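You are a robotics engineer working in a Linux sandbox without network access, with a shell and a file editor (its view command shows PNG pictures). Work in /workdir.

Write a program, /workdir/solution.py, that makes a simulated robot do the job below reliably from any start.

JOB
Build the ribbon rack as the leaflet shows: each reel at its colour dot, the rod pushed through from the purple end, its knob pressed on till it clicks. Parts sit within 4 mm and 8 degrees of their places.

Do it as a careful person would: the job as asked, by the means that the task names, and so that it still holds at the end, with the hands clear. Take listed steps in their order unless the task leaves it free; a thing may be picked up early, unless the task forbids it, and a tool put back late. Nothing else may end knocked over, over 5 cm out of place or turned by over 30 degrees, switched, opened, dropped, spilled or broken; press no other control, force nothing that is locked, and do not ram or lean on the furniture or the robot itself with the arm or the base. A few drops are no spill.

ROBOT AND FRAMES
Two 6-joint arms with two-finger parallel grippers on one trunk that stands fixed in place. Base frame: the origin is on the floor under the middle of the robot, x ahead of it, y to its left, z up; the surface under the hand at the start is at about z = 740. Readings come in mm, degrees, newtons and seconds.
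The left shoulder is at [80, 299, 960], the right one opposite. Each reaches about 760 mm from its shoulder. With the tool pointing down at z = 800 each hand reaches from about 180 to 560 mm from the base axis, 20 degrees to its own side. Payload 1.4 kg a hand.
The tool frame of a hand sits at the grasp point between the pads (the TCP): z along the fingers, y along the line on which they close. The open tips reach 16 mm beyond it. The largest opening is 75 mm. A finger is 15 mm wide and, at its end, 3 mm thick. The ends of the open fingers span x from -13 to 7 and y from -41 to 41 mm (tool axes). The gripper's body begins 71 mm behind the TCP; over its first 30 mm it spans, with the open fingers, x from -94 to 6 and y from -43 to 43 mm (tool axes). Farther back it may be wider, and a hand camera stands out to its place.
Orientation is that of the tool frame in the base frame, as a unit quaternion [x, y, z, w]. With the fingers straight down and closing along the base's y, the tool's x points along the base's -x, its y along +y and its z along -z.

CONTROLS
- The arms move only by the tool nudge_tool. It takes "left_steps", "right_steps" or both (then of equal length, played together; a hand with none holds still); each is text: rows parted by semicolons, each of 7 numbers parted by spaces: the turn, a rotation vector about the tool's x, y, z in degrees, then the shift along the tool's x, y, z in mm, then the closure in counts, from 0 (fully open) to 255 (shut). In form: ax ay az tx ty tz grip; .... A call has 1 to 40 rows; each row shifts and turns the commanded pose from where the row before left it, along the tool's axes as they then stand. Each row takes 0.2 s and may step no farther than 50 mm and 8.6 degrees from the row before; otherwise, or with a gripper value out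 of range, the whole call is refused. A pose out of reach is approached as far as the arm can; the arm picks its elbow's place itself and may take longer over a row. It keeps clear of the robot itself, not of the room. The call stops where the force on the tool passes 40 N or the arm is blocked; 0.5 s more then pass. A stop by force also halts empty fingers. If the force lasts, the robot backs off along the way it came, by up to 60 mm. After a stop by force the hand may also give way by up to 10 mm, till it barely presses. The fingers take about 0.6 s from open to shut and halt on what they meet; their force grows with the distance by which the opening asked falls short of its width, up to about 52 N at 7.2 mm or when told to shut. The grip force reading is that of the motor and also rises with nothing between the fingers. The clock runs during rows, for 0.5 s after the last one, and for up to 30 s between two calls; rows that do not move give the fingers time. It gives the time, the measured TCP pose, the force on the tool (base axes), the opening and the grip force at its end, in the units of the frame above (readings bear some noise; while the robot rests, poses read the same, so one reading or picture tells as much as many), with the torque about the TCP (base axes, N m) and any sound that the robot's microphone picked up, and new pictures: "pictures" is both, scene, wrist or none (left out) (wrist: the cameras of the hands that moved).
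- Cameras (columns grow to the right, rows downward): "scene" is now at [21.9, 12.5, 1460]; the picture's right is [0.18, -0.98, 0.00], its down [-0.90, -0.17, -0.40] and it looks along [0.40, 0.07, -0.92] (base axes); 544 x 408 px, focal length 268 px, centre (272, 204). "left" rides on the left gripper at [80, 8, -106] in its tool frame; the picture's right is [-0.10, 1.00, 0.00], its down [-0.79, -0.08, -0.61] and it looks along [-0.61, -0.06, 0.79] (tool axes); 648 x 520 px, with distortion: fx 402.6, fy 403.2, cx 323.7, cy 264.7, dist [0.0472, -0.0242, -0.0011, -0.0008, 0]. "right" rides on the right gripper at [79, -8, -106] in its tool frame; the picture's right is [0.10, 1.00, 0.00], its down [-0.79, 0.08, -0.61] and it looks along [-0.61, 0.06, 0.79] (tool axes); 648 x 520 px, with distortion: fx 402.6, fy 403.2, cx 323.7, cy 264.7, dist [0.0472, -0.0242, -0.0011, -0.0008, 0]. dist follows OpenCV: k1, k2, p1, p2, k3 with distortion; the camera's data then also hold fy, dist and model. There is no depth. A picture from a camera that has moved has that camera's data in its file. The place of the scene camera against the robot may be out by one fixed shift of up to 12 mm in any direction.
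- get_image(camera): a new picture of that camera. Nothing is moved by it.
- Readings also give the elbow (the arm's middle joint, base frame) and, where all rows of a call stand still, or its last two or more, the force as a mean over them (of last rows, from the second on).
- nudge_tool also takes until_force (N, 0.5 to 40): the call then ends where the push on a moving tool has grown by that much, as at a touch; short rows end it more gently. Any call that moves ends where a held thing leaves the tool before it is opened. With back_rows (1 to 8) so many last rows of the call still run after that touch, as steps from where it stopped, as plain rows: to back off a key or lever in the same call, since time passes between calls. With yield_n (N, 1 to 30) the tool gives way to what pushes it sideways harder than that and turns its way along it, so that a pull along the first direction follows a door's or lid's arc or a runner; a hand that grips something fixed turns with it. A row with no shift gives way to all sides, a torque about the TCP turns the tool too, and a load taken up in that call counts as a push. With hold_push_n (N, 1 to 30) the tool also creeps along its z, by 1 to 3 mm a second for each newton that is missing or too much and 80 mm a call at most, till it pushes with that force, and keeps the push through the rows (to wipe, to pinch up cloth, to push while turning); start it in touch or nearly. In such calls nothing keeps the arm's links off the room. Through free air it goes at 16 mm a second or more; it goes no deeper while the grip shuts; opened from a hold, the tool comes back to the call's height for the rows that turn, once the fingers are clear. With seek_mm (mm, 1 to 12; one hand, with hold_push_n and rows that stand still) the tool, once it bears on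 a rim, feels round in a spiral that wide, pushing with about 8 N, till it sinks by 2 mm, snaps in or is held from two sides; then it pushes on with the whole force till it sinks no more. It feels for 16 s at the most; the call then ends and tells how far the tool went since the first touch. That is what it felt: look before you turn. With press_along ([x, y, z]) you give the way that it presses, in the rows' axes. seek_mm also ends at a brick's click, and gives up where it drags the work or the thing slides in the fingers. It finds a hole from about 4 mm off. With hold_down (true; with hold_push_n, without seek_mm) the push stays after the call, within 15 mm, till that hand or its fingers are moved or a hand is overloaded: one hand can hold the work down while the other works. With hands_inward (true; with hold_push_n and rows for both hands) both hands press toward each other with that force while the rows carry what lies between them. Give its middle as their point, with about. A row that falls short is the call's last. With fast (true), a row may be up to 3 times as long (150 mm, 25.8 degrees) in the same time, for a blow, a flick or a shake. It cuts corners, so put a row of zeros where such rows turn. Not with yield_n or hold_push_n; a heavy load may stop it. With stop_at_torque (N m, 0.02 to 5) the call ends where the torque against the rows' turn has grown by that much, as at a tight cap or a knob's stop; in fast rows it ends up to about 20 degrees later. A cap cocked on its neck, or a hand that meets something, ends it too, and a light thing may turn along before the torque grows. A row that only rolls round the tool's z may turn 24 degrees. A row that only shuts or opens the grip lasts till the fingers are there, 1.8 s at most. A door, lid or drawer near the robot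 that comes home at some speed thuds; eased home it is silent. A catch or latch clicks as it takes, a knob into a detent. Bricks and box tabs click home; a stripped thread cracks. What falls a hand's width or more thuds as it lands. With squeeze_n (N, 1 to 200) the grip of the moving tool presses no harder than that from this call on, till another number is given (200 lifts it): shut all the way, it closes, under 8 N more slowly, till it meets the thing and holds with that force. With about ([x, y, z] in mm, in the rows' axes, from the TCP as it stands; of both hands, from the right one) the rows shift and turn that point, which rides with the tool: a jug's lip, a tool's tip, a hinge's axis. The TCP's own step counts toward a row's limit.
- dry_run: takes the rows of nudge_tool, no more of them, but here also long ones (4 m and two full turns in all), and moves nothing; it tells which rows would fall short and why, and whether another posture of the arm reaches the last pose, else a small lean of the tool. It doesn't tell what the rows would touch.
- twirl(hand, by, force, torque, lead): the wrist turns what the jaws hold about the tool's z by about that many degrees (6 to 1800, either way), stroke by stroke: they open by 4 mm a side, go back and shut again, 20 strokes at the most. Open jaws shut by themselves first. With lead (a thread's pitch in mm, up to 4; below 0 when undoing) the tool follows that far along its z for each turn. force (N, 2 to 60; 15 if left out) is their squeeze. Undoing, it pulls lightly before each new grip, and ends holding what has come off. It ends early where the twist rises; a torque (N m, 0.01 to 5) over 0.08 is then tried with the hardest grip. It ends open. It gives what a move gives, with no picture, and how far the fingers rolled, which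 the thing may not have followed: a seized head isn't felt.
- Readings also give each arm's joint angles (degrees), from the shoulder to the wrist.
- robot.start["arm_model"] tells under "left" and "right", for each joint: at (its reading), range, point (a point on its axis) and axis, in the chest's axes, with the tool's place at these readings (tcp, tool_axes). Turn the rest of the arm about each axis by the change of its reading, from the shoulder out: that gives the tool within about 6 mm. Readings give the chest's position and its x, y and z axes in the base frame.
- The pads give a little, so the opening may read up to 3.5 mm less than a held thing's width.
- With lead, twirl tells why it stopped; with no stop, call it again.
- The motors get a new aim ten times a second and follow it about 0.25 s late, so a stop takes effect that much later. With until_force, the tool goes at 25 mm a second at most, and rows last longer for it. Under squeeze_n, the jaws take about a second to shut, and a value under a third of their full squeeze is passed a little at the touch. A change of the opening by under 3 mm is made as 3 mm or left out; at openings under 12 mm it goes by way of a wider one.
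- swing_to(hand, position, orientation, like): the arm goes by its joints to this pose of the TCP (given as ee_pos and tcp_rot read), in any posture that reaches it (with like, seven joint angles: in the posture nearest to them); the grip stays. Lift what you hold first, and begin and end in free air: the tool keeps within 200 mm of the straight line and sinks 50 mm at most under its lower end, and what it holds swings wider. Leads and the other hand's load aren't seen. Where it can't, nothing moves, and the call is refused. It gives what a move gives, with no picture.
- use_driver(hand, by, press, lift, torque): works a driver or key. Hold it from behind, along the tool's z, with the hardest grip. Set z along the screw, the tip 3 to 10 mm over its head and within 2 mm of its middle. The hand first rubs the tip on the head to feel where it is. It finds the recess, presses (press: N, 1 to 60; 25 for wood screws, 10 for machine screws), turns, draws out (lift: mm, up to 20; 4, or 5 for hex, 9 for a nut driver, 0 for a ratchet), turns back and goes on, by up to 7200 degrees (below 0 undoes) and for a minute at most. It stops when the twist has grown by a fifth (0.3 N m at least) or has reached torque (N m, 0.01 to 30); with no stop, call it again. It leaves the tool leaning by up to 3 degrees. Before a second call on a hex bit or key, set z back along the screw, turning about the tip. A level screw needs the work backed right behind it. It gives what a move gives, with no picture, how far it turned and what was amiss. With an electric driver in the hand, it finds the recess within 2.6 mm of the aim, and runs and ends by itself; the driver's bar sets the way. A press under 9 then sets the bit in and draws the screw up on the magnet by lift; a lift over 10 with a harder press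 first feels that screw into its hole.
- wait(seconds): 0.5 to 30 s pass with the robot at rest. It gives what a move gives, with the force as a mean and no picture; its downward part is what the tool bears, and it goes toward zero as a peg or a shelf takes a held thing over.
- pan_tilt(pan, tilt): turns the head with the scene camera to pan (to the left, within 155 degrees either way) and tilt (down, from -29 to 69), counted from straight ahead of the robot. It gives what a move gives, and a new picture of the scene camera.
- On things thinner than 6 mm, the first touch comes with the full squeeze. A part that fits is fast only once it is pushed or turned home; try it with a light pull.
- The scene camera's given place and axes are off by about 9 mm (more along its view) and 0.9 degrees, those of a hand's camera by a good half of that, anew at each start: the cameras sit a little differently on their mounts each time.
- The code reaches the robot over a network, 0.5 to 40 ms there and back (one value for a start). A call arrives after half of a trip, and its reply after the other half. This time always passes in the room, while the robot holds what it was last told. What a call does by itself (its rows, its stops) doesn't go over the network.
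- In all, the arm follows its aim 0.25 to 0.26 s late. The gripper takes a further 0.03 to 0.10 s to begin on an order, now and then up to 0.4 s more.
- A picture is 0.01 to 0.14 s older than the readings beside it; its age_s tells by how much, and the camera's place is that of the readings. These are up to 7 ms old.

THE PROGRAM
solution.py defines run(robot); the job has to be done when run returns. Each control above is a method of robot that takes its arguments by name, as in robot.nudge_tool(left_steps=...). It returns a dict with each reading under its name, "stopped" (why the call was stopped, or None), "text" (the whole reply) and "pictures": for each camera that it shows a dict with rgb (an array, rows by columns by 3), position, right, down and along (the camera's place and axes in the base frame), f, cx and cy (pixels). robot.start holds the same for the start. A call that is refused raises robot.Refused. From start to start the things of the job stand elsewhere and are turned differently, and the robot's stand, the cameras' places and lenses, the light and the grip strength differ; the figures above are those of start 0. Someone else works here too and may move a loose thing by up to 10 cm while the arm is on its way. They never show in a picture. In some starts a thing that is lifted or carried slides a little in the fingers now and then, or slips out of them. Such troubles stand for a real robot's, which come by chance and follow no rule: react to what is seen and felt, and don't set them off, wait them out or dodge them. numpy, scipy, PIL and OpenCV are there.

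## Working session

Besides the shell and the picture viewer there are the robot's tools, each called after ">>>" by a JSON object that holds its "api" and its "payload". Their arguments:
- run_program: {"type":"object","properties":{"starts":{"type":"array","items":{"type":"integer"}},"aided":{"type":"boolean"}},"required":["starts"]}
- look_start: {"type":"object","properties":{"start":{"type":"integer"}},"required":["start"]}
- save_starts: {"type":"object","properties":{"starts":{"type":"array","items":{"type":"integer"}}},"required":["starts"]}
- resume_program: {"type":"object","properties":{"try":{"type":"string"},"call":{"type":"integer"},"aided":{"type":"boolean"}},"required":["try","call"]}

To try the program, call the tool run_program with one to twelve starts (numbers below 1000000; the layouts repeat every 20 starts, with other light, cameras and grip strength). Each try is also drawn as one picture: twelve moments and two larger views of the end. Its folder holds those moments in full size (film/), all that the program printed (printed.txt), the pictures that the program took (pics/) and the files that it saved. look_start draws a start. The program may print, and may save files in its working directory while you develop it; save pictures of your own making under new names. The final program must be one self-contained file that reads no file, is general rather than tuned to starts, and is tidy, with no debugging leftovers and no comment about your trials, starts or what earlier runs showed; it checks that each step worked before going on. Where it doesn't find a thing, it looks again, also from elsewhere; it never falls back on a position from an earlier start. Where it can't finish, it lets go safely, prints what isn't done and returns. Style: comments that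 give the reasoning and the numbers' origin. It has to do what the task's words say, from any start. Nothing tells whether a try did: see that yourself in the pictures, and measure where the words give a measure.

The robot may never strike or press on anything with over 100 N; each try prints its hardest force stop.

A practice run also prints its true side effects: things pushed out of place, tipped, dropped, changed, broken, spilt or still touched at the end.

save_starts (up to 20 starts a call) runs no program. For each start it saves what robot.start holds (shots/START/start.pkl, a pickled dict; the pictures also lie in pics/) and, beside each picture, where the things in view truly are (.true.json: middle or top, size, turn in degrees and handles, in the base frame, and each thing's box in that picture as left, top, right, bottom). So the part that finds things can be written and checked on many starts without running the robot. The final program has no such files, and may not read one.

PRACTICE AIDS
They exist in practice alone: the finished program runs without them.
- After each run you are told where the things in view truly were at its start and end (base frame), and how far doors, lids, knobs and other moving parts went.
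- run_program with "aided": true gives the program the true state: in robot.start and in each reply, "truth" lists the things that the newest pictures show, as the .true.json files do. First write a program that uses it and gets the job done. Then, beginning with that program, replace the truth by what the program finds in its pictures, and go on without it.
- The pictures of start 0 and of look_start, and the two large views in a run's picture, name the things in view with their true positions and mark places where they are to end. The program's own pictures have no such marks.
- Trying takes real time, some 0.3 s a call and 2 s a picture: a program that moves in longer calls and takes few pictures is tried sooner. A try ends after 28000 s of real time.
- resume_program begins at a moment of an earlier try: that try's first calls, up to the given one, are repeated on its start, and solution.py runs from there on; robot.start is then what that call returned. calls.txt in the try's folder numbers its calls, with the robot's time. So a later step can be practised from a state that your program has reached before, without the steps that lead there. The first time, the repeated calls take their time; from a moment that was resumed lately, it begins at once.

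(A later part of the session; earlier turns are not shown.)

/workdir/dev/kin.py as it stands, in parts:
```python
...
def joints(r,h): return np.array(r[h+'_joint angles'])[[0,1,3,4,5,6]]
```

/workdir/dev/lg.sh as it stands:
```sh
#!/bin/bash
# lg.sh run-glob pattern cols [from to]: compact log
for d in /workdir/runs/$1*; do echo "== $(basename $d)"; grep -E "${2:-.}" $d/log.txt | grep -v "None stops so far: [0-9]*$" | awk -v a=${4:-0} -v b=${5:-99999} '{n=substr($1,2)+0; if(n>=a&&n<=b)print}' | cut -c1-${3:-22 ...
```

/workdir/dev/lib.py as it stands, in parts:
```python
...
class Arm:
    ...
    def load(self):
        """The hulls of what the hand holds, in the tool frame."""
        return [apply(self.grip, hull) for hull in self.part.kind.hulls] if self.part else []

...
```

>>> {"api": "run_program", "payload": {"starts": [300,301,302,303,304,305,306,307,308,309,310,311]}}

```text
start 300: the program ran to its end; ended at 848 s after 725 calls; force stops 0; side effects: none; picture: runs/030_start300/film.png
truly, at the start (base frame, mm): rack divider middle [228.0, -170.0, 777.0], turned -90.0 degrees; end plate middle [228.0, -220.0, 777.0], turned -90.0 degrees; rack divider middle [228.0, -270.0, 777.0], turned -90.0 degrees; rack divider middle [328.0, -170.0, 777.0], turned -90.0 degrees; rack divider middle [328.0, -220.0, 777.0], turned -90.0 degrees; end plate middle [328.0, -270.0, 777.0], turned -90.0 degrees; ribbon reel middle [238.0, 265.0, 776.0], turned 179.0 degrees; ribbon reel middle [343.0, 265.0, 776.0], turned 178.0 degrees; ribbon reel middle [238.0, 315.0, 776.0], turned 179.0 degrees; ribbon reel middle [343.0, 315.0, 776.0], turned 178.0 degrees; ribbon reel middle [238.0, 215.0, 776.0], turned 178.0 degrees; rack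 rod middle [443.0, 7.0, 766.0], turned 0.0 degrees; end knob middle [443.0, 193.0, 759.0], turned -93.0 degrees; rack base middle [309.0, 35.0, 761.0], turned -90.0 degrees; ribbon project board middle [323.0, 20.0, 753.0], turned -90.0 degrees; leaflet middle [614.0, 42.0, 873.0], turned -92.0 degrees
truly, at the end (base frame, mm): rack divider middle [313.0, 51.0, 780.0], turned -90.0 degrees; end plate middle [312.0, 117.0, 780.0], turned -90.0 degrees; rack divider middle [313.0, 83.0, 780.0], turned -90.0 degrees; rack divider middle [312.0, -10.0, 780.0], turned -90.0 degrees; rack divider middle [313.0, 21.0, 780.0], turned -90.0 degrees; end plate middle [313.0, -44.0, 780.0], turned -90.0 degrees; ribbon reel middle [312.0, 97.0, 794.0], turned 180.0 degrees; ribbon reel middle [312.0, 65.0, 794.0], turned 180.0 degrees; ribbon reel middle [312.0, 35.0, 794.0], turned 180.0 degrees; ribbon reel middle [312.0, 4.0, 794.0], turned 180.0 degrees; ribbon reel middle [312.0, -24.0, 794.0], turned 180.0 degrees; rack rod middle [312.0, 31.0, 793.0], turned 0.0 degrees; end knob middle [312.0, 135.0, 794.0], turned -93.0 degrees; rack base middle [308.0, 36.0, 761.0], turned -90.0 degrees; ribbon project board middle [323.0, 20.0, 753.0], turned -90.0 degrees
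The rack is built.

start 301: the program ran to its end; ended at 1013 s after 841 calls; force stops 0; side effects: none; picture: runs/030_start301/film.png
truly, at the start (base frame, mm): rack divider middle [328.0, -120.0, 777.0], turned -90.0 degrees; end plate middle [328.0, -170.0, 777.0], turned -90.0 degrees; rack divider middle [328.0, -220.0, 777.0], turned -90.0 degrees; rack divider middle [428.0, -170.0, 777.0], turned -90.0 degrees; end plate middle [428.0, -220.0, 777.0], turned -90.0 degrees; ribbon reel middle [338.0, 315.0, 776.0], turned 179.0 degrees; ribbon reel middle [443.0, 315.0, 776.0], turned 178.0 degrees; ribbon reel middle [338.0, 365.0, 776.0], turned 179.0 degrees; ribbon reel middle [443.0, 365.0, 776.0], turned 178.0 degrees; ribbon reel middle [338.0, 265.0, 776.0], turned 178.0 degrees; rack rod middle [543.0, 57.0, 766.0], turned 0.0 degrees; end knob middle [543.0, 243.0, 759.0], turned -93.0 degrees; rack base middle [409.0, 85.0, 761.0], turned -90.0 degrees; ribbon project board middle [423.0, 70.0, 753.0], turned -90.0 degrees
truly, at the end (base frame, mm): rack divider middle [413.0, 101.0, 780.0], turned -90.0 degrees; end plate middle [413.0, 166.0, 780.0], turned -90.0 degrees; rack divider middle [413.0, 132.0, 780.0], turned -90.0 degrees; rack divider middle [412.0, 39.0, 780.0], turned -90.0 degrees; rack divider middle [413.0, 70.0, 780.0], turned -90.0 degrees; end plate middle [412.0, 5.0, 780.0], turned -90.0 degrees; ribbon reel middle [412.0, 147.0, 794.0], turned -180.0 degrees; ribbon reel middle [412.0, 117.0, 794.0], turned -180.0 degrees; ribbon reel middle [412.0, 85.0, 794.0], turned -180.0 degrees; ribbon reel middle [413.0, 53.0, 794.0], turned 0.0 degrees; ribbon reel middle [413.0, 25.0, 794.0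], turned -180.0 degrees; rack rod middle [412.0, 79.0, 793.0], turned 0.0 degrees; end knob middle [413.0, 184.0, 793.0], turned 180.0 degrees; rack base middle [408.0, 85.0, 761.0], turned -90.0 degrees; ribbon project board middle [423.0, 70.0, 753.0], turned -90.0 degrees
The rack is built.

start 302: the program ran to its end; ended at 1197 s after 990 calls; force stops 0; side effects: none; picture: runs/030_start302/film.png
truly, at the start (base frame, mm): rack divider middle [428.0, -120.0, 777.0], turned -90.0 degrees; end plate middle [428.0, -170.0, 777.0], turned -90.0 degrees; rack divider middle [428.0, -220.0, 777.0], turned -90.0 degrees; rack divider middle [528.0, -120.0, 777.0], turned -90.0 degrees; rack divider middle [528.0, -170.0, 777.0], turned -90.0 degrees; end plate middle [528.0, -220.0, 777.0], turned -90.0 degrees; ribbon reel middle [438.0, 315.0, 776.0], turned 179.0 degrees; ribbon reel middle [543.0, 315.0, 776.0], turned 178.0 degrees; ribbon reel middle [438.0, 365.0, 776.0], turned 179.0 degrees; ribbon reel middle [543.0, 365.0, 776.0], turned 178.0 degrees; ribbon reel middle [438.0, 265.0, 776.0], turned 178.0 degrees; rack rod middle [643.0, 57.0, 766.0], turned 0.0 degrees; end knob middle [643.0, 243.0, 759.0], turned -93.0 degrees
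truly, at the end (base frame, mm): rack divider middle [512.0, 101.0, 780.0], turned -90.0 degrees; end plate middle [512.0, 166.0, 780.0], turned -90.0 degrees; rack divider middle [512.0, 132.0, 780.0], turned -90.0 degrees; rack divider middle [512.0, 39.0, 780.0], turned -90.0 degrees; rack divider middle [512.0, 70.0, 780.0], turned -90.0 degrees; end plate middle [512.0, 5.0, 780.0], turned -90.0 degrees; ribbon reel middle [512.0, 148.0, 794.0], turned 0.0 degrees; ribbon reel middle [512.0, 118.0, 794.0], turned 0.0 degrees; ribbon reel middle [512.0, 85.0, 794.0], turned 0.0 degrees; ribbon reel middle [512.0, 56.0, 794.0], turned 0.0 degrees; ribbon reel middle [512.0, 25.0, 794.0], turned 0.0 degrees; rack rod middle [512.0, 81.0, 793.0], turned 0.0 degrees; end knob middle [512.0, 185.0, 793.0], turned 0.0 degrees; rack base middle [508.0, 86.0, 761.0], turned -90.0 degrees
The rack is built.

start 303: the program ran to its end; ended at 1106 s after 920 calls; force stops 0; side effects: none; picture: runs/030_start303/film.png
truly, at the start (base frame, mm): rack divider middle [378.0, -170.0, 777.0], turned -90.0 degrees; end plate middle [378.0, -220.0, 777.0], turned -90.0 degrees; rack divider middle [378.0, -270.0, 777.0], turned -90.0 degrees; rack divider middle [478.0, -170.0, 777.0], turned -90.0 degrees; rack divider middle [478.0, -220.0, 777.0], turned -90.0 degrees; end plate middle [478.0, -270.0, 777.0], turned -90.0 degrees; ribbon reel middle [388.0, 265.0, 776.0], turned 179.0 degrees; ribbon reel middle [493.0, 265.0, 776.0], turned 178.0 degrees; ribbon reel middle [388.0, 315.0, 776.0], turned 179.0 degrees; ribbon reel middle [493.0, 315.0, 776.0], turned 178.0 degrees; ribbon reel middle [388.0, 215.0, 776.0], turned 178.0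 degrees; rack rod middle [593.0, 7.0, 766.0], turned 0.0 degrees; end knob middle [593.0, 193.0, 759.0], turned -93.0 degrees; rack base middle [459.0, 35.0, 761.0], turned -90.0 degrees; ribbon project board middle [473.0, 20.0, 753.0], turned -90.0 degrees
truly, at the end (base frame, mm): rack divider middle [463.0, 86.0, 780.0], turned -90.0 degrees; end plate middle [463.0, 120.0, 780.0], turned -90.0 degrees; rack divider middle [463.0, 54.0, 780.0], turned -90.0 degrees; rack divider middle [463.0, -7.0, 780.0], turned -90.0 degrees; rack divider middle [463.0, 24.0, 780.0], turned -90.0 degrees; end plate middle [463.0, -41.0, 780.0], turned -90.0 degrees; ribbon reel middle [463.0, 102.0, 794.0], turned 0.0 degrees; ribbon reel middle [463.0, 69.0, 794.0], turned 0.0 degrees; ribbon reel middle [384.0, 88.0, 775.0], turned 178.0 degrees; ribbon reel middle [463.0, 9.0, 794.0], turned 180.0 degrees; ribbon reel middle [462.0, -21.0, 794.0], turned 0.0 degrees; rack rod middle [463.0, 34.0, 793.0], turned 0.0 degrees; end knob middle [463.0, 138.0, 793.0], turned 180.0 degrees; rack base middle [459.0, 39.0, 761.0], turned -90.0 degrees
The rack is built.

start 304: the program ran to its end; ended at 955 s after 817 calls; force stops 1, the hardest at 40 N; side effects: none; picture: runs/030_start304/film.png
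truly, at the start (base frame, mm): rack divider middle [328.0, -170.0, 777.0], turned -90.0 degrees; end plate middle [328.0, -220.0, 777.0], turned -90.0 degrees; rack divider middle [328.0, -270.0, 777.0], turned -90.0 degrees; rack divider middle [428.0, -170.0, 777.0], turned -90.0 degrees; rack divider middle [428.0, -220.0, 777.0], turned -90.0 degrees; end plate middle [428.0, -270.0, 777.0], turned -90.0 degrees; ribbon reel middle [338.0, 265.0, 776.0], turned 179.0 degrees; ribbon reel middle [443.0, 265.0, 776.0], turned 178.0 degrees; ribbon reel middle [338.0, 315.0, 776.0], turned 179.0 degrees; ribbon reel middle [443.0, 315.0, 776.0], turned 178.0 degrees; ribbon reel middle [338.0, 215.0, 776.0], turned 178.0 degrees; rack rod middle [543.0, 7.0, 766.0], turned 0.0 degrees; end knob middle [543.0, 193.0, 759.0], turned -93.0 degrees; rack base middle [409.0, 35.0, 761.0], turned -90.0 degrees; ribbon project board middle [423.0, 20.0, 753.0], turned -90.0 degrees; leaflet middle [741.0, 105.0, 873.0], turned -88.0 degrees
truly, at the end (base frame, mm): rack divider middle [412.0, 52.0, 780.0], turned -91.0 degrees; end plate middle [413.0, 117.0, 780.0], turned -91.0 degrees; rack divider middle [413.0, 83.0, 780.0], turned -90.0 degrees; rack divider middle [412.0, -10.0, 780.0], turned -91.0 degrees; rack divider middle [412.0, 21.0, 780.0], turned -91.0 degrees; end plate middle [412.0, -44.0, 780.0], turned -91.0 degrees; ribbon reel middle [413.0, 98.0, 794.0], turned 179.0 degrees; ribbon reel middle [413.0, 66.0, 794.0], turned 179.0 degrees; ribbon reel middle [412.0, 37.0, 794.0], turned 179.0 degrees; ribbon reel middle [412.0, 4.0, 794.0], turned 179.0 degrees; ribbon reel middle [412.0, -24.0, 794.0], turned -1.0 degrees; rack rod middle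 [413.0, 31.0, 793.0], turned -1.0 degrees; end knob middle [414.0, 136.0, 793.0], turned 0.0 degrees; rack base middle [408.0, 36.0, 761.0], turned -91.0 degrees
The rack is built.

start 305: the program ran to its end; ended at 986 s after 816 calls; force stops 0; side effects: none; picture: runs/030_start305/film.png
truly, at the start (base frame, mm): rack divider middle [328.0, -120.0, 777.0], turned -90.0 degrees; end plate middle [328.0, -170.0, 777.0], turned -90.0 degrees; rack divider middle [328.0, -220.0, 777.0], turned -90.0 degrees; rack divider middle [428.0, -170.0, 777.0], turned -90.0 degrees; end plate middle [428.0, -220.0, 777.0], turned -90.0 degrees; ribbon reel middle [338.0, 315.0, 776.0], turned 179.0 degrees; ribbon reel middle [443.0, 315.0, 776.0], turned 178.0 degrees; ribbon reel middle [338.0, 365.0, 776.0], turned 179.0 degrees; ribbon reel middle [443.0, 365.0, 776.0], turned 178.0 degrees; ribbon reel middle [338.0, 265.0, 776.0], turned 178.0 degrees; rack rod middle [543.0, 57.0, 766.0], turned 0.0 degrees; end knob middle [543.0, 243.0, 759.0], turned -93.0 degrees; rack base middle [409.0, 85.0, 761.0], turned -90.0 degrees; ribbon project board middle [423.0, 70.0, 753.0], turned -90.0 degrees
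truly, at the end (base frame, mm): rack divider middle [413.0, 132.0, 780.0], turned -90.0 degrees; end plate middle [412.0, 166.0, 780.0], turned -90.0 degrees; rack divider middle [413.0, 101.0, 780.0], turned -90.0 degrees; rack divider middle [413.0, 39.0, 780.0], turned -90.0 degrees; rack divider middle [413.0, 70.0, 780.0], turned -90.0 degrees; end plate middle [413.0, 4.0, 780.0], turned -90.0 degrees; ribbon reel middle [412.0, 148.0, 794.0], turned -180.0 degrees; ribbon reel middle [412.0, 116.0, 794.0], turned -180.0 degrees; ribbon reel middle [413.0, 84.0, 794.0], turned -180.0 degrees; ribbon reel middle [413.0, 53.0, 794.0], turned 0.0 degrees; ribbon reel middle [413.0, 25.0, 794.0], turned -180.0 degrees; rack rod middle [413.0, 79.0, 793.0], turned 0.0 degrees; end knob middle [412.0, 183.0, 793.0], turned 3.0 degrees; rack base middle [408.0, 85.0, 761.0], turned -90.0 degrees; ribbon project board middle [423.0, 70.0, 753.0], turned -90.0 degrees
The rack is built.

start 306: the program ran to its end; ended at 1334 s after 1104 calls; force stops 0; side effects: none; picture: runs/030_start306/film.png
truly, at the start (base frame, mm): rack divider middle [228.0, -120.0, 777.0], turned -90.0 degrees; end plate middle [228.0, -170.0, 777.0], turned -90.0 degrees; rack divider middle [228.0, -220.0, 777.0], turned -90.0 degrees; rack divider middle [328.0, -120.0, 777.0], turned -90.0 degrees; rack divider middle [328.0, -170.0, 777.0], turned -90.0 degrees; end plate middle [328.0, -220.0, 777.0], turned -90.0 degrees; ribbon reel middle [238.0, 315.0, 776.0], turned 179.0 degrees; ribbon reel middle [343.0, 315.0, 776.0], turned 178.0 degrees; ribbon reel middle [238.0, 365.0, 776.0], turned 179.0 degrees; ribbon reel middle [343.0, 365.0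, 776.0], turned 178.0 degrees; ribbon reel middle [238.0, 265.0, 776.0], turned 178.0 degrees; rack rod middle [443.0, 57.0, 766.0], turned 0.0 degrees; end knob middle [443.0, 243.0, 759.0], turned -93.0 degrees; rack base middle [309.0, 85.0, 761.0], turned -90.0 degrees; ribbon project board middle [323.0, 70.0, 753.0], turned -90.0 degrees; leaflet middle [653.0, 84.0, 873.0], turned -79.0 degrees
truly, at the end (base frame, mm): end plate middle [444.0, 220.0, 775.0], turned -90.0 degrees; end plate middle [442.0, 60.0, 775.0], turned -91.0 degrees; ribbon reel middle [444.0, 201.0, 784.0], turned 0.0 degrees; ribbon reel middle [444.0, 172.0, 784.0], turned 0.0 degrees; ribbon reel middle [443.0, 143.0, 792.0], turned -178.0 degrees; ribbon reel middle [443.0, 107.0, 784.0], turned -1.0 degrees; ribbon reel middle [442.0, 78.0, 784.0], turned -2.0 degrees; rack rod middle [443.0, 135.0, 788.0], turned 179.0 degrees; end knob middle [445.0, 241.0, 788.0], turned 137.0 degrees; rack base middle [308.0, 109.0, 761.0], turned -89.0 degrees; ribbon project board middle [323.0, 70.0, 753.0], turned -90.0 degrees
Stopped: the fingers did not get the rod. Not done: the knob

start 307: the program ran to its end; ended at 899 s after 748 calls; force stops 0; side effects: none; picture: runs/030_start307/film.png
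truly, at the start (base frame, mm): rack divider middle [328.0, -170.0, 777.0], turned -90.0 degrees; end plate middle [328.0, -220.0, 777.0], turned -90.0 degrees; rack divider middle [328.0, -270.0, 777.0], turned -90.0 degrees; rack divider middle [428.0, -170.0, 777.0], turned -90.0 degrees; rack divider middle [428.0, -220.0, 777.0], turned -90.0 degrees; end plate middle [428.0, -270.0, 777.0], turned -90.0 degrees; ribbon reel middle [338.0, 265.0, 776.0], turned 179.0 degrees; ribbon reel middle [443.0, 265.0, 776.0], turned 178.0 degrees; ribbon reel middle [338.0, 315.0, 776.0], turned 179.0 degrees; ribbon reel middle [443.0, 315.0, 776.0], turned 178.0 degrees; ribbon reel middle [338.0, 215.0, 776.0], turned 178.0 degrees; rack rod middle [543.0, 7.0, 766.0], turned 0.0 degrees; end knob middle [543.0, 193.0, 759.0], turned -93.0 degrees; rack base middle [409.0, 35.0, 761.0], turned -90.0 degrees; ribbon project board middle [423.0, 20.0, 753.0], turned -90.0 degrees; leaflet middle [759.0, 72.0, 873.0], turned -82.0 degrees
truly, at the end (base frame, mm): rack divider middle [413.0, 51.0, 780.0], turned -90.0 degrees; end plate middle [413.0, 116.0, 780.0], turned -90.0 degrees; rack divider middle [413.0, 82.0, 780.0], turned -90.0 degrees; rack divider middle [413.0, -11.0, 780.0], turned -90.0 degrees; rack divider middle [413.0, 20.0, 780.0], turned -90.0 degrees; end plate middle [412.0, -45.0, 780.0], turned -90.0 degrees; ribbon reel middle [413.0, 98.0, 794.0], turned 180.0 degrees; ribbon reel middle [413.0, 66.0, 794.0], turned 180.0 degrees; ribbon reel middle [413.0, 36.0, 794.0], turned 180.0 degrees; ribbon reel middle [412.0, 6.0, 794.0], turned 180.0 degrees; ribbon reel middle [412.0, -25.0, 794.0], turned 0.0 degrees; rack rod middle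 [413.0, 31.0, 793.0], turned 0.0 degrees; end knob middle [413.0, 135.0, 793.0], turned 1.0 degrees; rack base middle [409.0, 36.0, 761.0], turned -90.0 degrees
The rack is built.

start 308: the program ran to its end; ended at 931 s after 766 calls; force stops 0; side effects: none; picture: runs/030_start308/film.png
truly, at the start (base frame, mm): rack divider middle [328.0, -170.0, 777.0], turned -90.0 degrees; end plate middle [328.0, -220.0, 777.0], turned -90.0 degrees; rack divider middle [328.0, -270.0, 777.0], turned -90.0 degrees; rack divider middle [428.0, -170.0, 777.0], turned -90.0 degrees; rack divider middle [428.0, -220.0, 777.0], turned -90.0 degrees; end plate middle [428.0, -270.0, 777.0], turned -90.0 degrees; ribbon reel middle [338.0, 265.0, 776.0], turned 179.0 degrees; ribbon reel middle [443.0, 265.0, 776.0], turned 178.0 degrees; ribbon reel middle [338.0, 315.0, 776.0], turned 179.0 degrees; ribbon reel middle [443.0, 315.0, 776.0], turned 178.0 degrees; ribbon reel middle [338.0, 215.0, 776.0], turned 178.0 degrees; rack rod middle [543.0, 7.0, 766.0], turned 0.0 degrees; end knob middle [543.0, 193.0, 759.0], turned -93.0 degrees; rack base middle [409.0, 35.0, 761.0], turned -90.0 degrees; ribbon project board middle [423.0, 20.0, 753.0], turned -90.0 degrees; leaflet middle [736.0, 70.0, 873.0], turned -81.0 degrees
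truly, at the end (base frame, mm): rack divider middle [412.0, 51.0, 780.0], turned -91.0 degrees; end plate middle [414.0, 116.0, 780.0], turned -91.0 degrees; rack divider middle [413.0, 82.0, 780.0], turned -90.0 degrees; rack divider middle [412.0, -11.0, 780.0], turned -90.0 degrees; rack divider middle [412.0, 20.0, 780.0], turned -90.0 degrees; end plate middle [412.0, -45.0, 780.0], turned -90.0 degrees; ribbon reel middle [413.0, 99.0, 794.0], turned 180.0 degrees; ribbon reel middle [413.0, 68.0, 794.0], turned 0.0 degrees; ribbon reel middle [413.0, 36.0, 794.0], turned 0.0 degrees; ribbon reel middle [412.0, 6.0, 794.0], turned 0.0 degrees; ribbon reel middle [412.0, -25.0, 794.0], turned 0.0 degrees; rack rod middle [413.0, 31.0, 794.0], turned -1.0 degrees; end knob middle [414.0, 135.0, 794.0], turned 179.0 degrees; rack base middle [409.0, 36.0, 761.0], turned -90.0 degrees
The rack is built.

start 309: the program ran to its end; ended at 2050 s after 1650 calls; force stops 0; side effects: none; picture: runs/030_start309/film.png
truly, at the start (base frame, mm): rack divider middle [228.0, -120.0, 777.0], turned -90.0 degrees; end plate middle [228.0, -170.0, 777.0], turned -90.0 degrees; rack divider middle [228.0, -220.0, 777.0], turned -90.0 degrees; rack divider middle [328.0, -120.0, 777.0], turned -90.0 degrees; rack divider middle [328.0, -170.0, 777.0], turned -90.0 degrees; end plate middle [328.0, -220.0, 777.0], turned -90.0 degrees; ribbon reel middle [238.0, 315.0, 776.0], turned 179.0 degrees; ribbon reel middle [343.0, 315.0, 776.0], turned 178.0 degrees; ribbon reel middle [238.0, 365.0, 776.0], turned 179.0 degrees; ribbon reel middle [343.0, 365.0, 776.0], turned 178.0 degrees; ribbon reel middle [238.0, 265.0, 776.0], turned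 178.0 degrees; rack rod middle [443.0, 57.0, 766.0], turned 0.0 degrees; end knob middle [443.0, 243.0, 759.0], turned -93.0 degrees; rack base middle [309.0, 85.0, 761.0], turned -90.0 degrees; ribbon project board middle [323.0, 70.0, 753.0], turned -90.0 degrees; leaflet middle [660.0, 109.0, 873.0], turned -86.0 degrees
truly, at the end (base frame, mm): rack divider middle [312.0, 127.0, 780.0], turned -88.0 degrees; end plate middle [310.0, 192.0, 780.0], turned -88.0 degrees; rack divider middle [311.0, 158.0, 780.0], turned -88.0 degrees; rack divider middle [314.0, 66.0, 780.0], turned -88.0 degrees; rack divider middle [313.0, 97.0, 780.0], turned -88.0 degrees; end plate middle [316.0, 32.0, 780.0], turned -88.0 degrees; ribbon reel middle [311.0, 172.0, 794.0], turned -178.0 degrees; ribbon reel middle [312.0, 141.0, 794.0], turned -178.0 degrees; ribbon reel middle [313.0, 113.0, 794.0], turned 2.0 degrees; ribbon reel middle [314.0, 83.0, 794.0], turned -178.0 degrees; ribbon reel middle [315.0, 52.0, 794.0], turned -178.0 degrees; rack rod middle [313.0, 106.0, 793.0], turned 2.0 degrees; end knob middle [310.0, 210.0, 793.0], turned 3.0 degrees; rack base middle [309.0, 112.0, 761.0], turned -88.0 degrees; ribbon project board middle [323.0, 70.0, 753.0], turned -90.0 degrees
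The rack is built.

start 310: the program ran to its end; ended at 929 s after 787 calls; force stops 0; side effects: none; picture: runs/030_start310/film.png
truly, at the start (base frame, mm): rack divider middle [328.0, -120.0, 777.0], turned -90.0 degrees; end plate middle [328.0, -170.0, 777.0], turned -90.0 degrees; rack divider middle [328.0, -220.0, 777.0], turned -90.0 degrees; rack divider middle [428.0, -120.0, 777.0], turned -90.0 degrees; rack divider middle [428.0, -170.0, 777.0], turned -90.0 degrees; end plate middle [428.0, -220.0, 777.0], turned -90.0 degrees; ribbon reel middle [338.0, 315.0, 776.0], turned 179.0 degrees; ribbon reel middle [443.0, 315.0, 776.0], turned 178.0 degrees; ribbon reel middle [338.0, 365.0, 776.0], turned 179.0 degrees; ribbon reel middle [443.0, 365.0, 776.0], turned 178.0 degrees; ribbon reel middle [338.0, 265.0, 776.0], turned 178.0 degrees; rack rod middle [543.0, 57.0, 766.0], turned 0.0 degrees; end knob middle [543.0, 243.0, 759.0], turned -93.0 degrees; rack base middle [409.0, 85.0, 761.0], turned -90.0 degrees; ribbon project board middle [423.0, 70.0, 753.0], turned -90.0 degrees
truly, at the end (base frame, mm): rack divider middle [412.0, 100.0, 780.0], turned -90.0 degrees; end plate middle [413.0, 165.0, 780.0], turned -90.0 degrees; rack divider middle [413.0, 131.0, 780.0], turned -90.0 degrees; rack divider middle [412.0, 38.0, 780.0], turned -90.0 degrees; rack divider middle [412.0, 69.0, 780.0], turned -90.0 degrees; end plate middle [413.0, 4.0, 780.0], turned -90.0 degrees; ribbon reel middle [413.0, 148.0, 794.0], turned 180.0 degrees; ribbon reel middle [413.0, 114.0, 794.0], turned 180.0 degrees; ribbon reel middle [413.0, 83.0, 794.0], turned 180.0 degrees; ribbon reel middle [413.0, 52.0,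 794.0], turned 180.0 degrees; ribbon reel middle [412.0, 24.0, 794.0], turned 0.0 degrees; rack rod middle [413.0, 79.0, 793.0], turned 0.0 degrees; end knob middle [414.0, 183.0, 793.0], turned 179.0 degrees; rack base middle [409.0, 85.0, 761.0], turned -90.0 degrees; ribbon project board middle [423.0, 70.0, 753.0], turned -90.0 degrees
The rack is built.

start 311: the program ran to its end; ended at 1037 s after 874 calls; force stops 0; side effects: none; picture: runs/030_start311/film.png
truly, at the start (base frame, mm): rack divider middle [428.0, -170.0, 777.0], turned -90.0 degrees; end plate middle [428.0, -220.0, 777.0], turned -90.0 degrees; rack divider middle [428.0, -270.0, 777.0], turned -90.0 degrees; rack divider middle [528.0, -170.0, 777.0], turned -90.0 degrees; rack divider middle [528.0, -220.0, 777.0], turned -90.0 degrees; end plate middle [528.0, -270.0, 777.0], turned -90.0 degrees; ribbon reel middle [438.0, 265.0, 776.0], turned 179.0 degrees; ribbon reel middle [543.0, 265.0, 776.0], turned 178.0 degrees; ribbon reel middle [438.0, 315.0, 776.0], turned 179.0 degrees; ribbon reel middle [543.0, 315.0, 776.0], turned 178.0 degrees; ribbon reel middle [438.0, 215.0, 776.0], turned 178.0 degrees; rack rod middle [643.0, 7.0, 766.0], turned 0.0 degrees; end knob middle [643.0, 193.0, 759.0], turned -93.0 degrees; rack base middle [509.0, 35.0, 761.0], turned -90.0 degrees; ribbon project board middle [523.0, 20.0, 753.0], turned -90.0 degrees
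truly, at the end (base frame, mm): rack divider middle [512.0, 83.0, 780.0], turned -90.0 degrees; end plate middle [512.0, 117.0, 780.0], turned -90.0 degrees; rack divider middle [513.0, 52.0, 780.0], turned -90.0 degrees; rack divider middle [513.0, -10.0, 780.0], turned -90.0 degrees; rack divider middle [513.0, 21.0, 780.0], turned -90.0 degrees; end plate middle [513.0, -44.0, 780.0], turned -90.0 degrees; ribbon reel middle [513.0, 99.0, 794.0], turned 0.0 degrees; ribbon reel middle [513.0, 67.0, 794.0], turned 0.0 degrees; ribbon reel middle [513.0, 38.0, 794.0], turned 0.0 degrees; ribbon reel middle [513.0, 7.0, 794.0], turned 0.0 degrees; ribbon reel middle [513.0, -24.0, 794.0], turned 0.0 degrees; rack rod middle [513.0, 30.0, 793.0], turned 0.0 degrees; end knob middle [512.0, 134.0, 793.0], turned 0.0 degrees
The rack is built.
```

```bash
cd /workdir; for s in 300 301 302 303 304 305 306 307 308 309 310 311; do dev/lg.sh "030*$s" "TROUBLE|>> nudge" 130 | head -14; done
```

```text
== 030_start300
[706] >> nudge_tool None heard: snap
== 030_start301
[77] >> nudge_tool stopped in row 4 (right hand): the held thing left the tool; the commanded pose is now the measured one stopp
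[77] TROUBLE stopped in row 4 (right hand): the held thing left the tool; the commanded pose is now the measured one
[822] >> nudge_tool None heard: snap
== 030_start302
[934] >> nudge_tool stopped in row 9 (left hand): the arm was blocked; the commanded pose is now the measured one stopped in row
[934] TROUBLE stopped in row 9 (left hand): the arm was blocked; the commanded pose is now the measured one
[971] >> nudge_tool None heard: snap
== 030_start303
[597] >> nudge_tool None left hand out of reach, approached as far as the arm can: row 2 (row 2: joint 4 at its end (1 is at the
[597] TROUBLE the left arm does not reach there
[832] TROUBLE the fingers do not get down around the knob
[901] >> nudge_tool None heard: snap
== 030_start304
[606] >> nudge_tool stopped in row 12 (left hand): the force on the tool passed its limit at 40 N (the readings are from after t
[606] TROUBLE stopped in row 12 (left hand): the force on the tool passed its limit at 40 N (the readings are from after the stop)
[798] >> nudge_tool None heard: snap
== 030_start305
[797] >> nudge_tool None heard: snap
== 030_start306
[894] TROUBLE the base is not where it was
[911] TROUBLE the knob is not to be made out in the fingers
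[946] TROUBLE the fingers did not get the rod
[974] TROUBLE the fingers did not get the rod
[1000] TROUBLE the fingers did not get the rod
[1040] TROUBLE the fingers did not get the rod
[1066] TROUBLE the fingers did not get the rod
[1092] TROUBLE the fingers did not get the rod
== 030_start307
[729] >> nudge_tool None heard: snap
== 030_start308
[747] >> nudge_tool None heard: snap
== 030_start309
[624] >> nudge_tool stopped in row 6 (left hand): the held thing left the tool; the commanded pose is now the measured one stopp
[624] TROUBLE stopped in row 6 (left hand): the held thing left the tool; the commanded pose is now the measured one
[653] >> nudge_tool stopped in row 5 (left hand): the held thing left the tool; the commanded pose is now the measured one heard
[653] TROUBLE stopped in row 5 (left hand): the held thing left the tool; the commanded pose is now the measured one
[700] TROUBLE the right arm does not reach there
[723] >> nudge_tool stopped in row 21 (left hand): the held thing left the tool; the commanded pose is now the measured one stop
[723] TROUBLE stopped in row 21 (left hand): the held thing left the tool; the commanded pose is now the measured one
[1046] TROUBLE the rod does not go through
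[1145] TROUBLE the rod is nowhere to be seen
[1235] TROUBLE the rod is nowhere to be seen
[1331] TROUBLE the rod is nowhere to be seen
[1421] TROUBLE the rod is nowhere to be seen
[1631] >> nudge_tool None heard: snap
== 030_start310
[768] >> nudge_tool None heard: snap
== 030_start311
[855] >> nudge_tool None heard: snap
```

View /workdir/runs/030_start303/film.png

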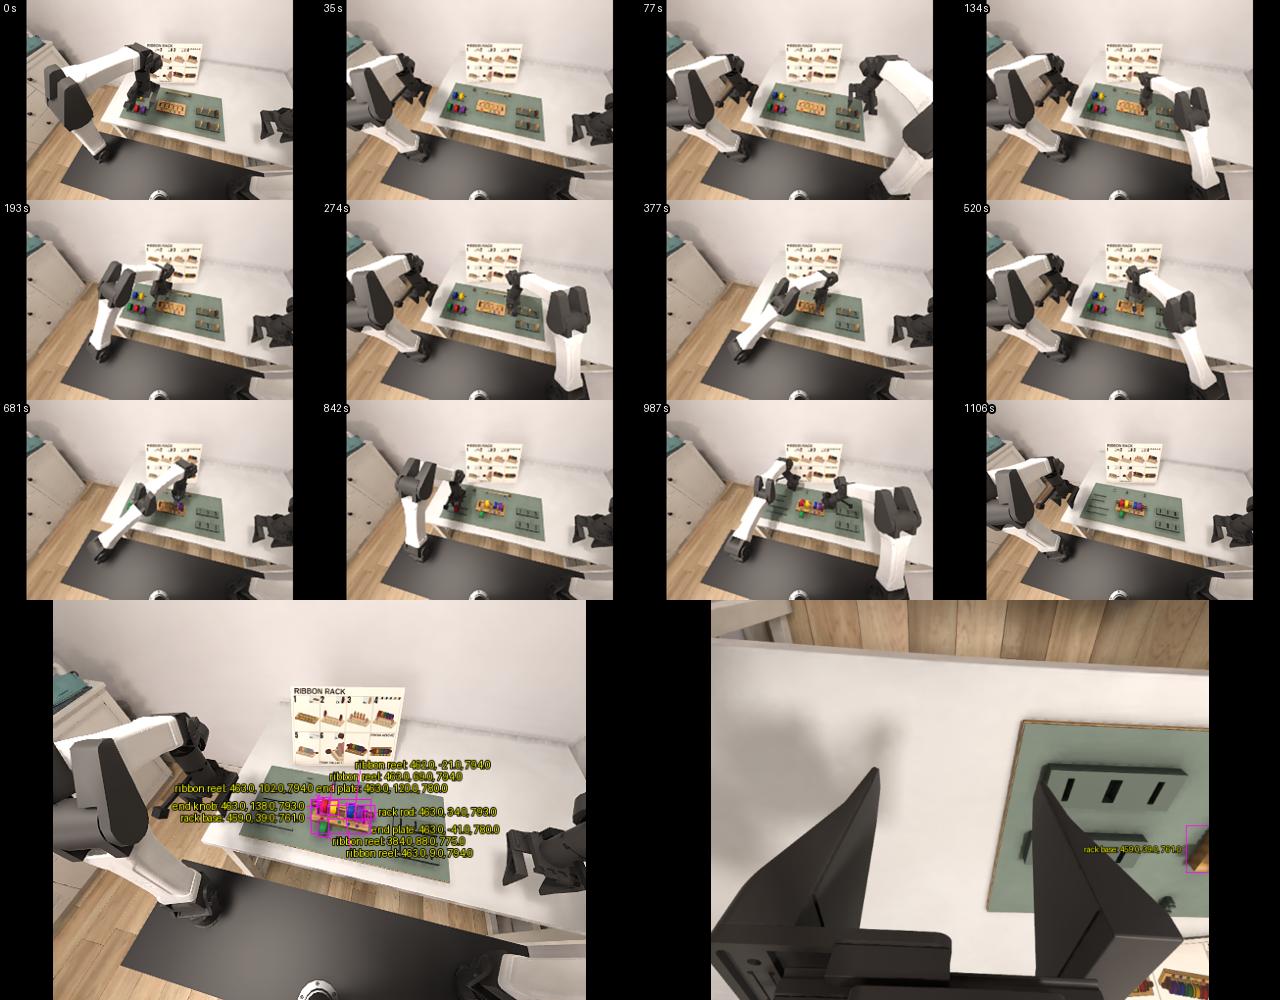

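```bash
cd /workdir; dev/lg.sh "030*303" "." 200 575 665 | grep -v "base \[" | head -44
```

```text
== 030_start303
[577] grip green reel [1.01 -0.03 0.8 0. -0. 0.] 39 0.64 39
[589] aimed (0, 0) [0.15 0.24 0.] 4.9 [-0.31 -0.47 0.66] [0.1 -1.1 -1.]
[590] tap [0.35 0.22 -8.09] [-1.7 1.1 -1.7]
[592] home [-36.59 2.83 6.61 2.26 7.67 -0.11] [0.4 -2. -0.2]
[594] home [-50.87 25.59 -0.39 5.11 8.09 0.36] [2.4 -2. 1.6]
[597] >> nudge_tool None left hand out of reach, approached as far as the arm can: row 2 (row 2: joint 4 at its end (1 is at the shoulder); short by 12.0 mm and 2.0 degrees)
[597] TROUBLE the left arm does not reach there
[606] REEL yellow
[612] guess yellow reel 0.93 [89, 73] [473.22 278.4 775.4 0. -0.05 -178.17]
[612] guess yellow reel 0.2 [25, 12] [474.84 268.12 757.7 18.83 -116.05 -115.48]
[612] guess yellow reel 0.89 [88, 69] [474.84 277.65 776.45 -0. 0.18 -178.24]
[612] found yellow reel [31.22 229.91 10.11 -0.42 0.19 -179.39]
[616] refine yellow reel [0.07 -0.16 0.23 -0.02 -0. -0.15] 101 0.9
[623] took yellow reel 21.7 [-0.55 -0.07 0.78 -0.2 -0.61 0.3]
[628] grip yellow reel [0.74 -0.06 -0.08 0.02 -0. 0.02] 51 0.82 51
[648] aimed (0, 0) [-0.93 0.76 0.] 8.3 [0.79 1.19 0.89] [-1.5 1.1 0.2]
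[649] tap [-0.99 0.86 1.91] [-1.8 -0.2 3.2]
[663] aimed (0, -1) [-0.58 -0.55 0.] 6.5 [0.59 1.6 0.71] [1.8 0. -0.7]
[664] tap [4.82 -3.28 -9.21] [-3. 1.4 -1.3]
```

```bash
cd /workdir; dev/lg.sh "030*306" "." 170 800 950 | grep -v "base \[" | cut -c1-150 | head -70
```

```text
== 030_start306
[802] guess knob 0.89 [58, 39] [453.76 245.33 760.21 0.02 0. -0.07]
[802] guess knob 0.64 [31, 24] [453.77 242.33 758.81 41.89 -104.04 -106.52]
[802] guess knob 0.93 [57, 44] [454.2 244.03 756.53 -0.08 -0. -0.01]
[802] guess knob 0.74 [59, 32] [453.86 243.29 760.29 -0. 0.08 179.65]
[802] guess knob 0.55 [40, 27] [453.71 243.4 757.37 -84.65 -34.21 28.16]
[802] guess knob 0.73 [56, 34] [453.09 243.96 758.52 -0. 0.07 179.9]
[802] found knob [131.65 161.29 -7.24 -0.3 0.15 0.3]
[807] refine knob [0.62 0.22 -1.34 0. -0. -0.16] 39 0.91
[810] took knob 20.8 [-0.18 -0.89 1.05 0.03 0.02 0.13]
[816] grip knob [-0.06 -0.07 -2.08 12.52 0. -0.] 24 0.63 SLID 20
[840] aimed [0.27 16.63 1.63 1.49 0.59 -0.02] [0.84 1.28 0.31 0.29 -0.01 -0.09]
[841] touched [-0.98 12.31 1.46 1.58 0.93 -0.37] [0.7 2.4 -0.8] [0.3 -0.6 0.4]
[842] touched [-0.78 10.95 -0.39 2.73 1.1 -0.46] [-0.7 1.6 -0.2] [-0.8 -2.1 -0.2]
[843] press 2 9.4 [0.1 2. 0.3] [-0.15 -0.31 0.08 -0.08 -0.05 -0.11] [-0.8 -1.9 -0.2] [-0.01 0.33 0.4 0.08 0.01 0.12]
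[844] press 4 9.4 [0.2 4.3 0.5] [0.07 0.13 0.19 -0.12 0.01 0.09] [-0.6 -3.5 0.6] [0.1 0.71 0.66 0.19 -0.02 0.15]
[850] aimed [-0.11 19.38 2.29 -0.22 -0.53 -0.27] [0.32 0.97 0.18 0.23 -0.01 0.18]
[851] touched [-0.58 12.58 2.21 -0.11 0.33 -0.1] [-0.2 1.8 -0.2] [0. -1.8 0.9]
[852] touched [-0.44 10.62 0.61 0.89 0.79 0.12] [-0.4 3.3 0.1] [0.1 -2.2 1.1]
[853] press 2 9.7 [-0.7 2.5 -0.6] [-0.13 -0.27 0.02 0.01 -0.03 -0.14] [-0.2 -2.1 0.1] [-0.08 0.3 0.55 0.07 0.05 0.06]
[854] press 4 9.5 [0.1 4.1 0.2] [0.02 -0.02 0.2 -0.1 0.13 0.19] [0.4 -4. -1.] [-0.01 0.76 0.84 0.19 0.04 0.17]
[860] aimed [1.11 16.77 1.26 -0.09 0.53 -0.08] [-0.42 0.42 -0.34 0.06 0.02 0.37]
[861] touched [-0.1 11.61 0.38 0.43 1.26 -0.13] [0.5 1.8 0.] [-0.2 -1.5 0.5]
[862] touched [0.27 9.22 -0.79 1.13 1.41 -0.22] [0.5 4.2 0.3] [-0.2 -3. 0.9]
[863] press 2 8.7 [-0.1 1.9 -1.3] [-0.51 -0.49 -0.04 0. -0. -0.17] [-0.9 -2.5 0.6] [0.56 0.08 0.72 0.05 -0.08 0.09]
[864] press 4 8.8 [-0.1 4.6 -0.6] [-0.55 -0.14 0.15 -0.05 0.08 -0.13] [-0.6 -3.9 0.2] [0.6 0.37 1.03 0.12 0.03 0.05]
[871] aimed [0.14 17.4 -0.18 0.54 0.35 -0.34] [0.19 -0.75 -0.18 0.01 0.45 0.4]
[872] touched [0.26 10.31 -0.1 0.52 0.54 -0.72] [0.6 0.7 0.] [-1.2 -0.5 0.2]
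[873] touched [0.22 7.83 -1.79 1.53 1.04 -0.46] [-0.1 2.7 -0.5] [1. -2.1 1.8]
[874] press 2 5.5 [-0.1 0.8 -0.1] [-0.55 -1.7 0.67 -0.47 0.03 -0.17] [-1.3 -1. -0.6] [1.12 2.11 1.12 0.51 -0.13 0.21]
[875] press 4 3.1 [1.4 4.1 -1.] [-0.71 -3.22 1.22 -0.91 0.39 0.21] [-0.4 -4.2 0.2] [0.48 2.9 1.65 0.58 -0.1 0.28]
[876] press 6 0.8 [-0.7 6.3 -0.4] [-1.32 -4.15 -0.11 0.4 -0. -0.31] [-1.6 -6.2 0.3] [-0.72 4.57 0.86 0.48 0.11 0.41]
[877] press 8 -0.7 [0.2 8.9 0.2] [-1. -3.77 -0.45 0.26 0.01 0.04] [0.5 -8.3 0.7] [-0.24 6.42 1.08 0.45 0.21 0.47]
[878] press 10 -1.6 [-0.5 10.4 -1.5] [-0.8 -4.16 -0.33 0.15 0.17 0.23] [-0.6 -11.4 1.8] [-0.46 6.9 1.19 0.42 0.24 0.35]
[879] press 12 -2.5 [-0.6 13.4 -0.7] [-0.58 -4.54 -0.33 0.06 0.06 0.19] [-0.6 -13.5 1.1] [-0.47 7.41 1.29 0.37 0.19 0.33]
[880] press 14 -3.5 [-0.7 15.4 -0.5] [-0.63 -5.23 -0.25 -0.04 0.34 0.38] [-0.2 -14.6 1.7] [-0.34 7.69 1.22 0.35 0.1 0.28]
[882] press 16 -4.6 [-1.4 17.3 -0.3] [-0.64 -5.9 -0.19 -0.18 0.12 0.08] [-1.4 -18. 1.6] [-0.7 8.11 1.31 0.37 0.2 0.19]
[884] press 18 -5.5 [-1.2 21.1 1.4] [-0.68 -6.41 -0.09 -0.24 0.35 0.29] [-1.6 -20.9 2.] [-0.95 8.44 1.39 0.34 0.14 0.14]
[886] press 20 -6.5 [-1.6 23.4 1.1] [-0.65 -7.21 0.16 -0.24 0.52 0.4] [-1. -21.1 4.5] [-0.97 8.65 1.49 0.36 0.1 0.21]
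[888] press 22 -10.3 [-1.1 24.1 0.4] [-1.08 -10.48 0.32 -0.43 0.6 0.16] [-2.9 -23.4 3.2] [-0.88 9.14 1.68 0.34 0.1 0.12]
[890] press 24 -15.0 [-0.6 22.4 2.1] [-1.07 -13.91 0.45 -0.49 0.4 -0.27] [-2.1 -26.8 3.9] [-1.07 10.4 1.92 0.25 0.3 0.02]
[894] TROUBLE the base is not where it was
[907] KNOB
[911] grip knob [-0. 0.01 1.86 1.26 -0. -0.] 12 0.34 SLID 9
[911] TROUBLE the knob is not to be made out in the fingers
[921] saw ['end plate', 'end plate', 'end plate'] [-64.25 -1.78 4.14 76.28 89.46 -52.74]
[930] spots [array([100., 82.]), array([-64., -148.]), array([74., -152.]), array([72., 136.]), array([118., -194.]), array([4., -154.])]
[930] KNOB
[934] grip knob [0.01 0. 1.99 0.93 0. 0.] 14 0.4 SLID 7
[946] took rod 0.0 [-0.48 1.22 -0.12 0.08 -0.1 0.1]
[946] TROUBLE the fingers did not get the rod
```

```bash
cd /workdir; cat > /tmp/j.py <<'P'
def jl(run,lo,hi):
    for e in pickle.load(open(f'/workdir/runs/{run}/joints.pkl','rb')):
        if lo<=e['n']<=hi: print(e['n'],e['side'][0],len(e['aims']),'q0',e['q0'].round(1),'aim',e['aims'][-1].round(1),'q',e['q'].round(1),e['W'][:3].round(0))
P
(cat /tmp/j.py; echo "jl('030_start303',586,597); j=state('030_start303',590); print(j.left.limits.T, j.left.offsets)") | dev/py; dev/v.py 030_start306 4 1.6 816r:240,190,400,380 816:240,190,400,380 871r:240,190,400,380 894r:240,190,400,380
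```

```text
586 l 3 q0 [31.7 62.3 32.7 77.5 89.3 33.2] aim [31.6 62.4 32.  89.5 89.2 33.1] q [31.7 62.5 34.7 78.  89.3 33.2] [ 2. -1. -2.]
587 l 2 q0 [31.7 62.5 34.7 78.  89.3 33.2] aim [32.  63.9 32.3 88.6 90.  33.4] q [31.9 62.9 33.6 77.  89.7 33.3] [-2.  1. -2.]
589 l 3 q0 [31.9 62.9 33.6 77.  89.7 33.3] aim [31.8 61.3 35.5 86.8 89.6 34. ] q [31.9 62.7 34.6 77.8 89.7 33.9] [ 0. -1. -1.]
590 l 4 q0 [31.9 62.7 34.6 77.8 89.7 33.9] aim [31.8 65.2 33.9 87.6 89.6 33.7] q [31.9 64.2 34.8 77.2 89.7 33.8] [-2.  1. -2.]
591 l 10 q0 [31.9 64.2 34.8 77.2 89.7 33.8] aim [32.1 62.  45.5 76.5 89.6 32.9] q [32.6 63.  44.4 75.8 87.7 33.7] [ 0. -2. -0.]
593 l 8 q0 [32.6 63.  44.4 75.8 87.7 33.7] aim [31.8 55.8 59.  68.8 90.5 33.9] q [32.1 57.  57.9 70.  90.  33.9] [ 2. -2.  2.]
595 l 8 q0 [32.1 57.  57.9 70.  90.  33.9] aim [32.  56.9 57.3 79.8 89.9 33.8] q [32.2 56.8 57.6 79.2 90.  33.9] [-0.  0. -0.]
596 l 2 q0 [32.2 56.8 57.6 79.2 90.  33.9] aim [32.  56.9 57.3 79.8 89.9 33.8] q [32.2 56.8 57.3 79.6 90.  33.9] [-1.  2. -1.]
597 l 6 q0 [32.2 56.8 57.3 79.6 90.  33.9] aim [32.1 54.6 51.  96.3 89.9 33.7] q [32.2 56.5 57.  81.7 89.8 33.9] [-0. -1. -1.]
[[-148.  -88.    2.  -88.    2. -118.]
 [ 173.  118.  175.   88.  178.  118.]] [-1.61 -1.59 -0.38  5.08  0.07 -1.43]
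```

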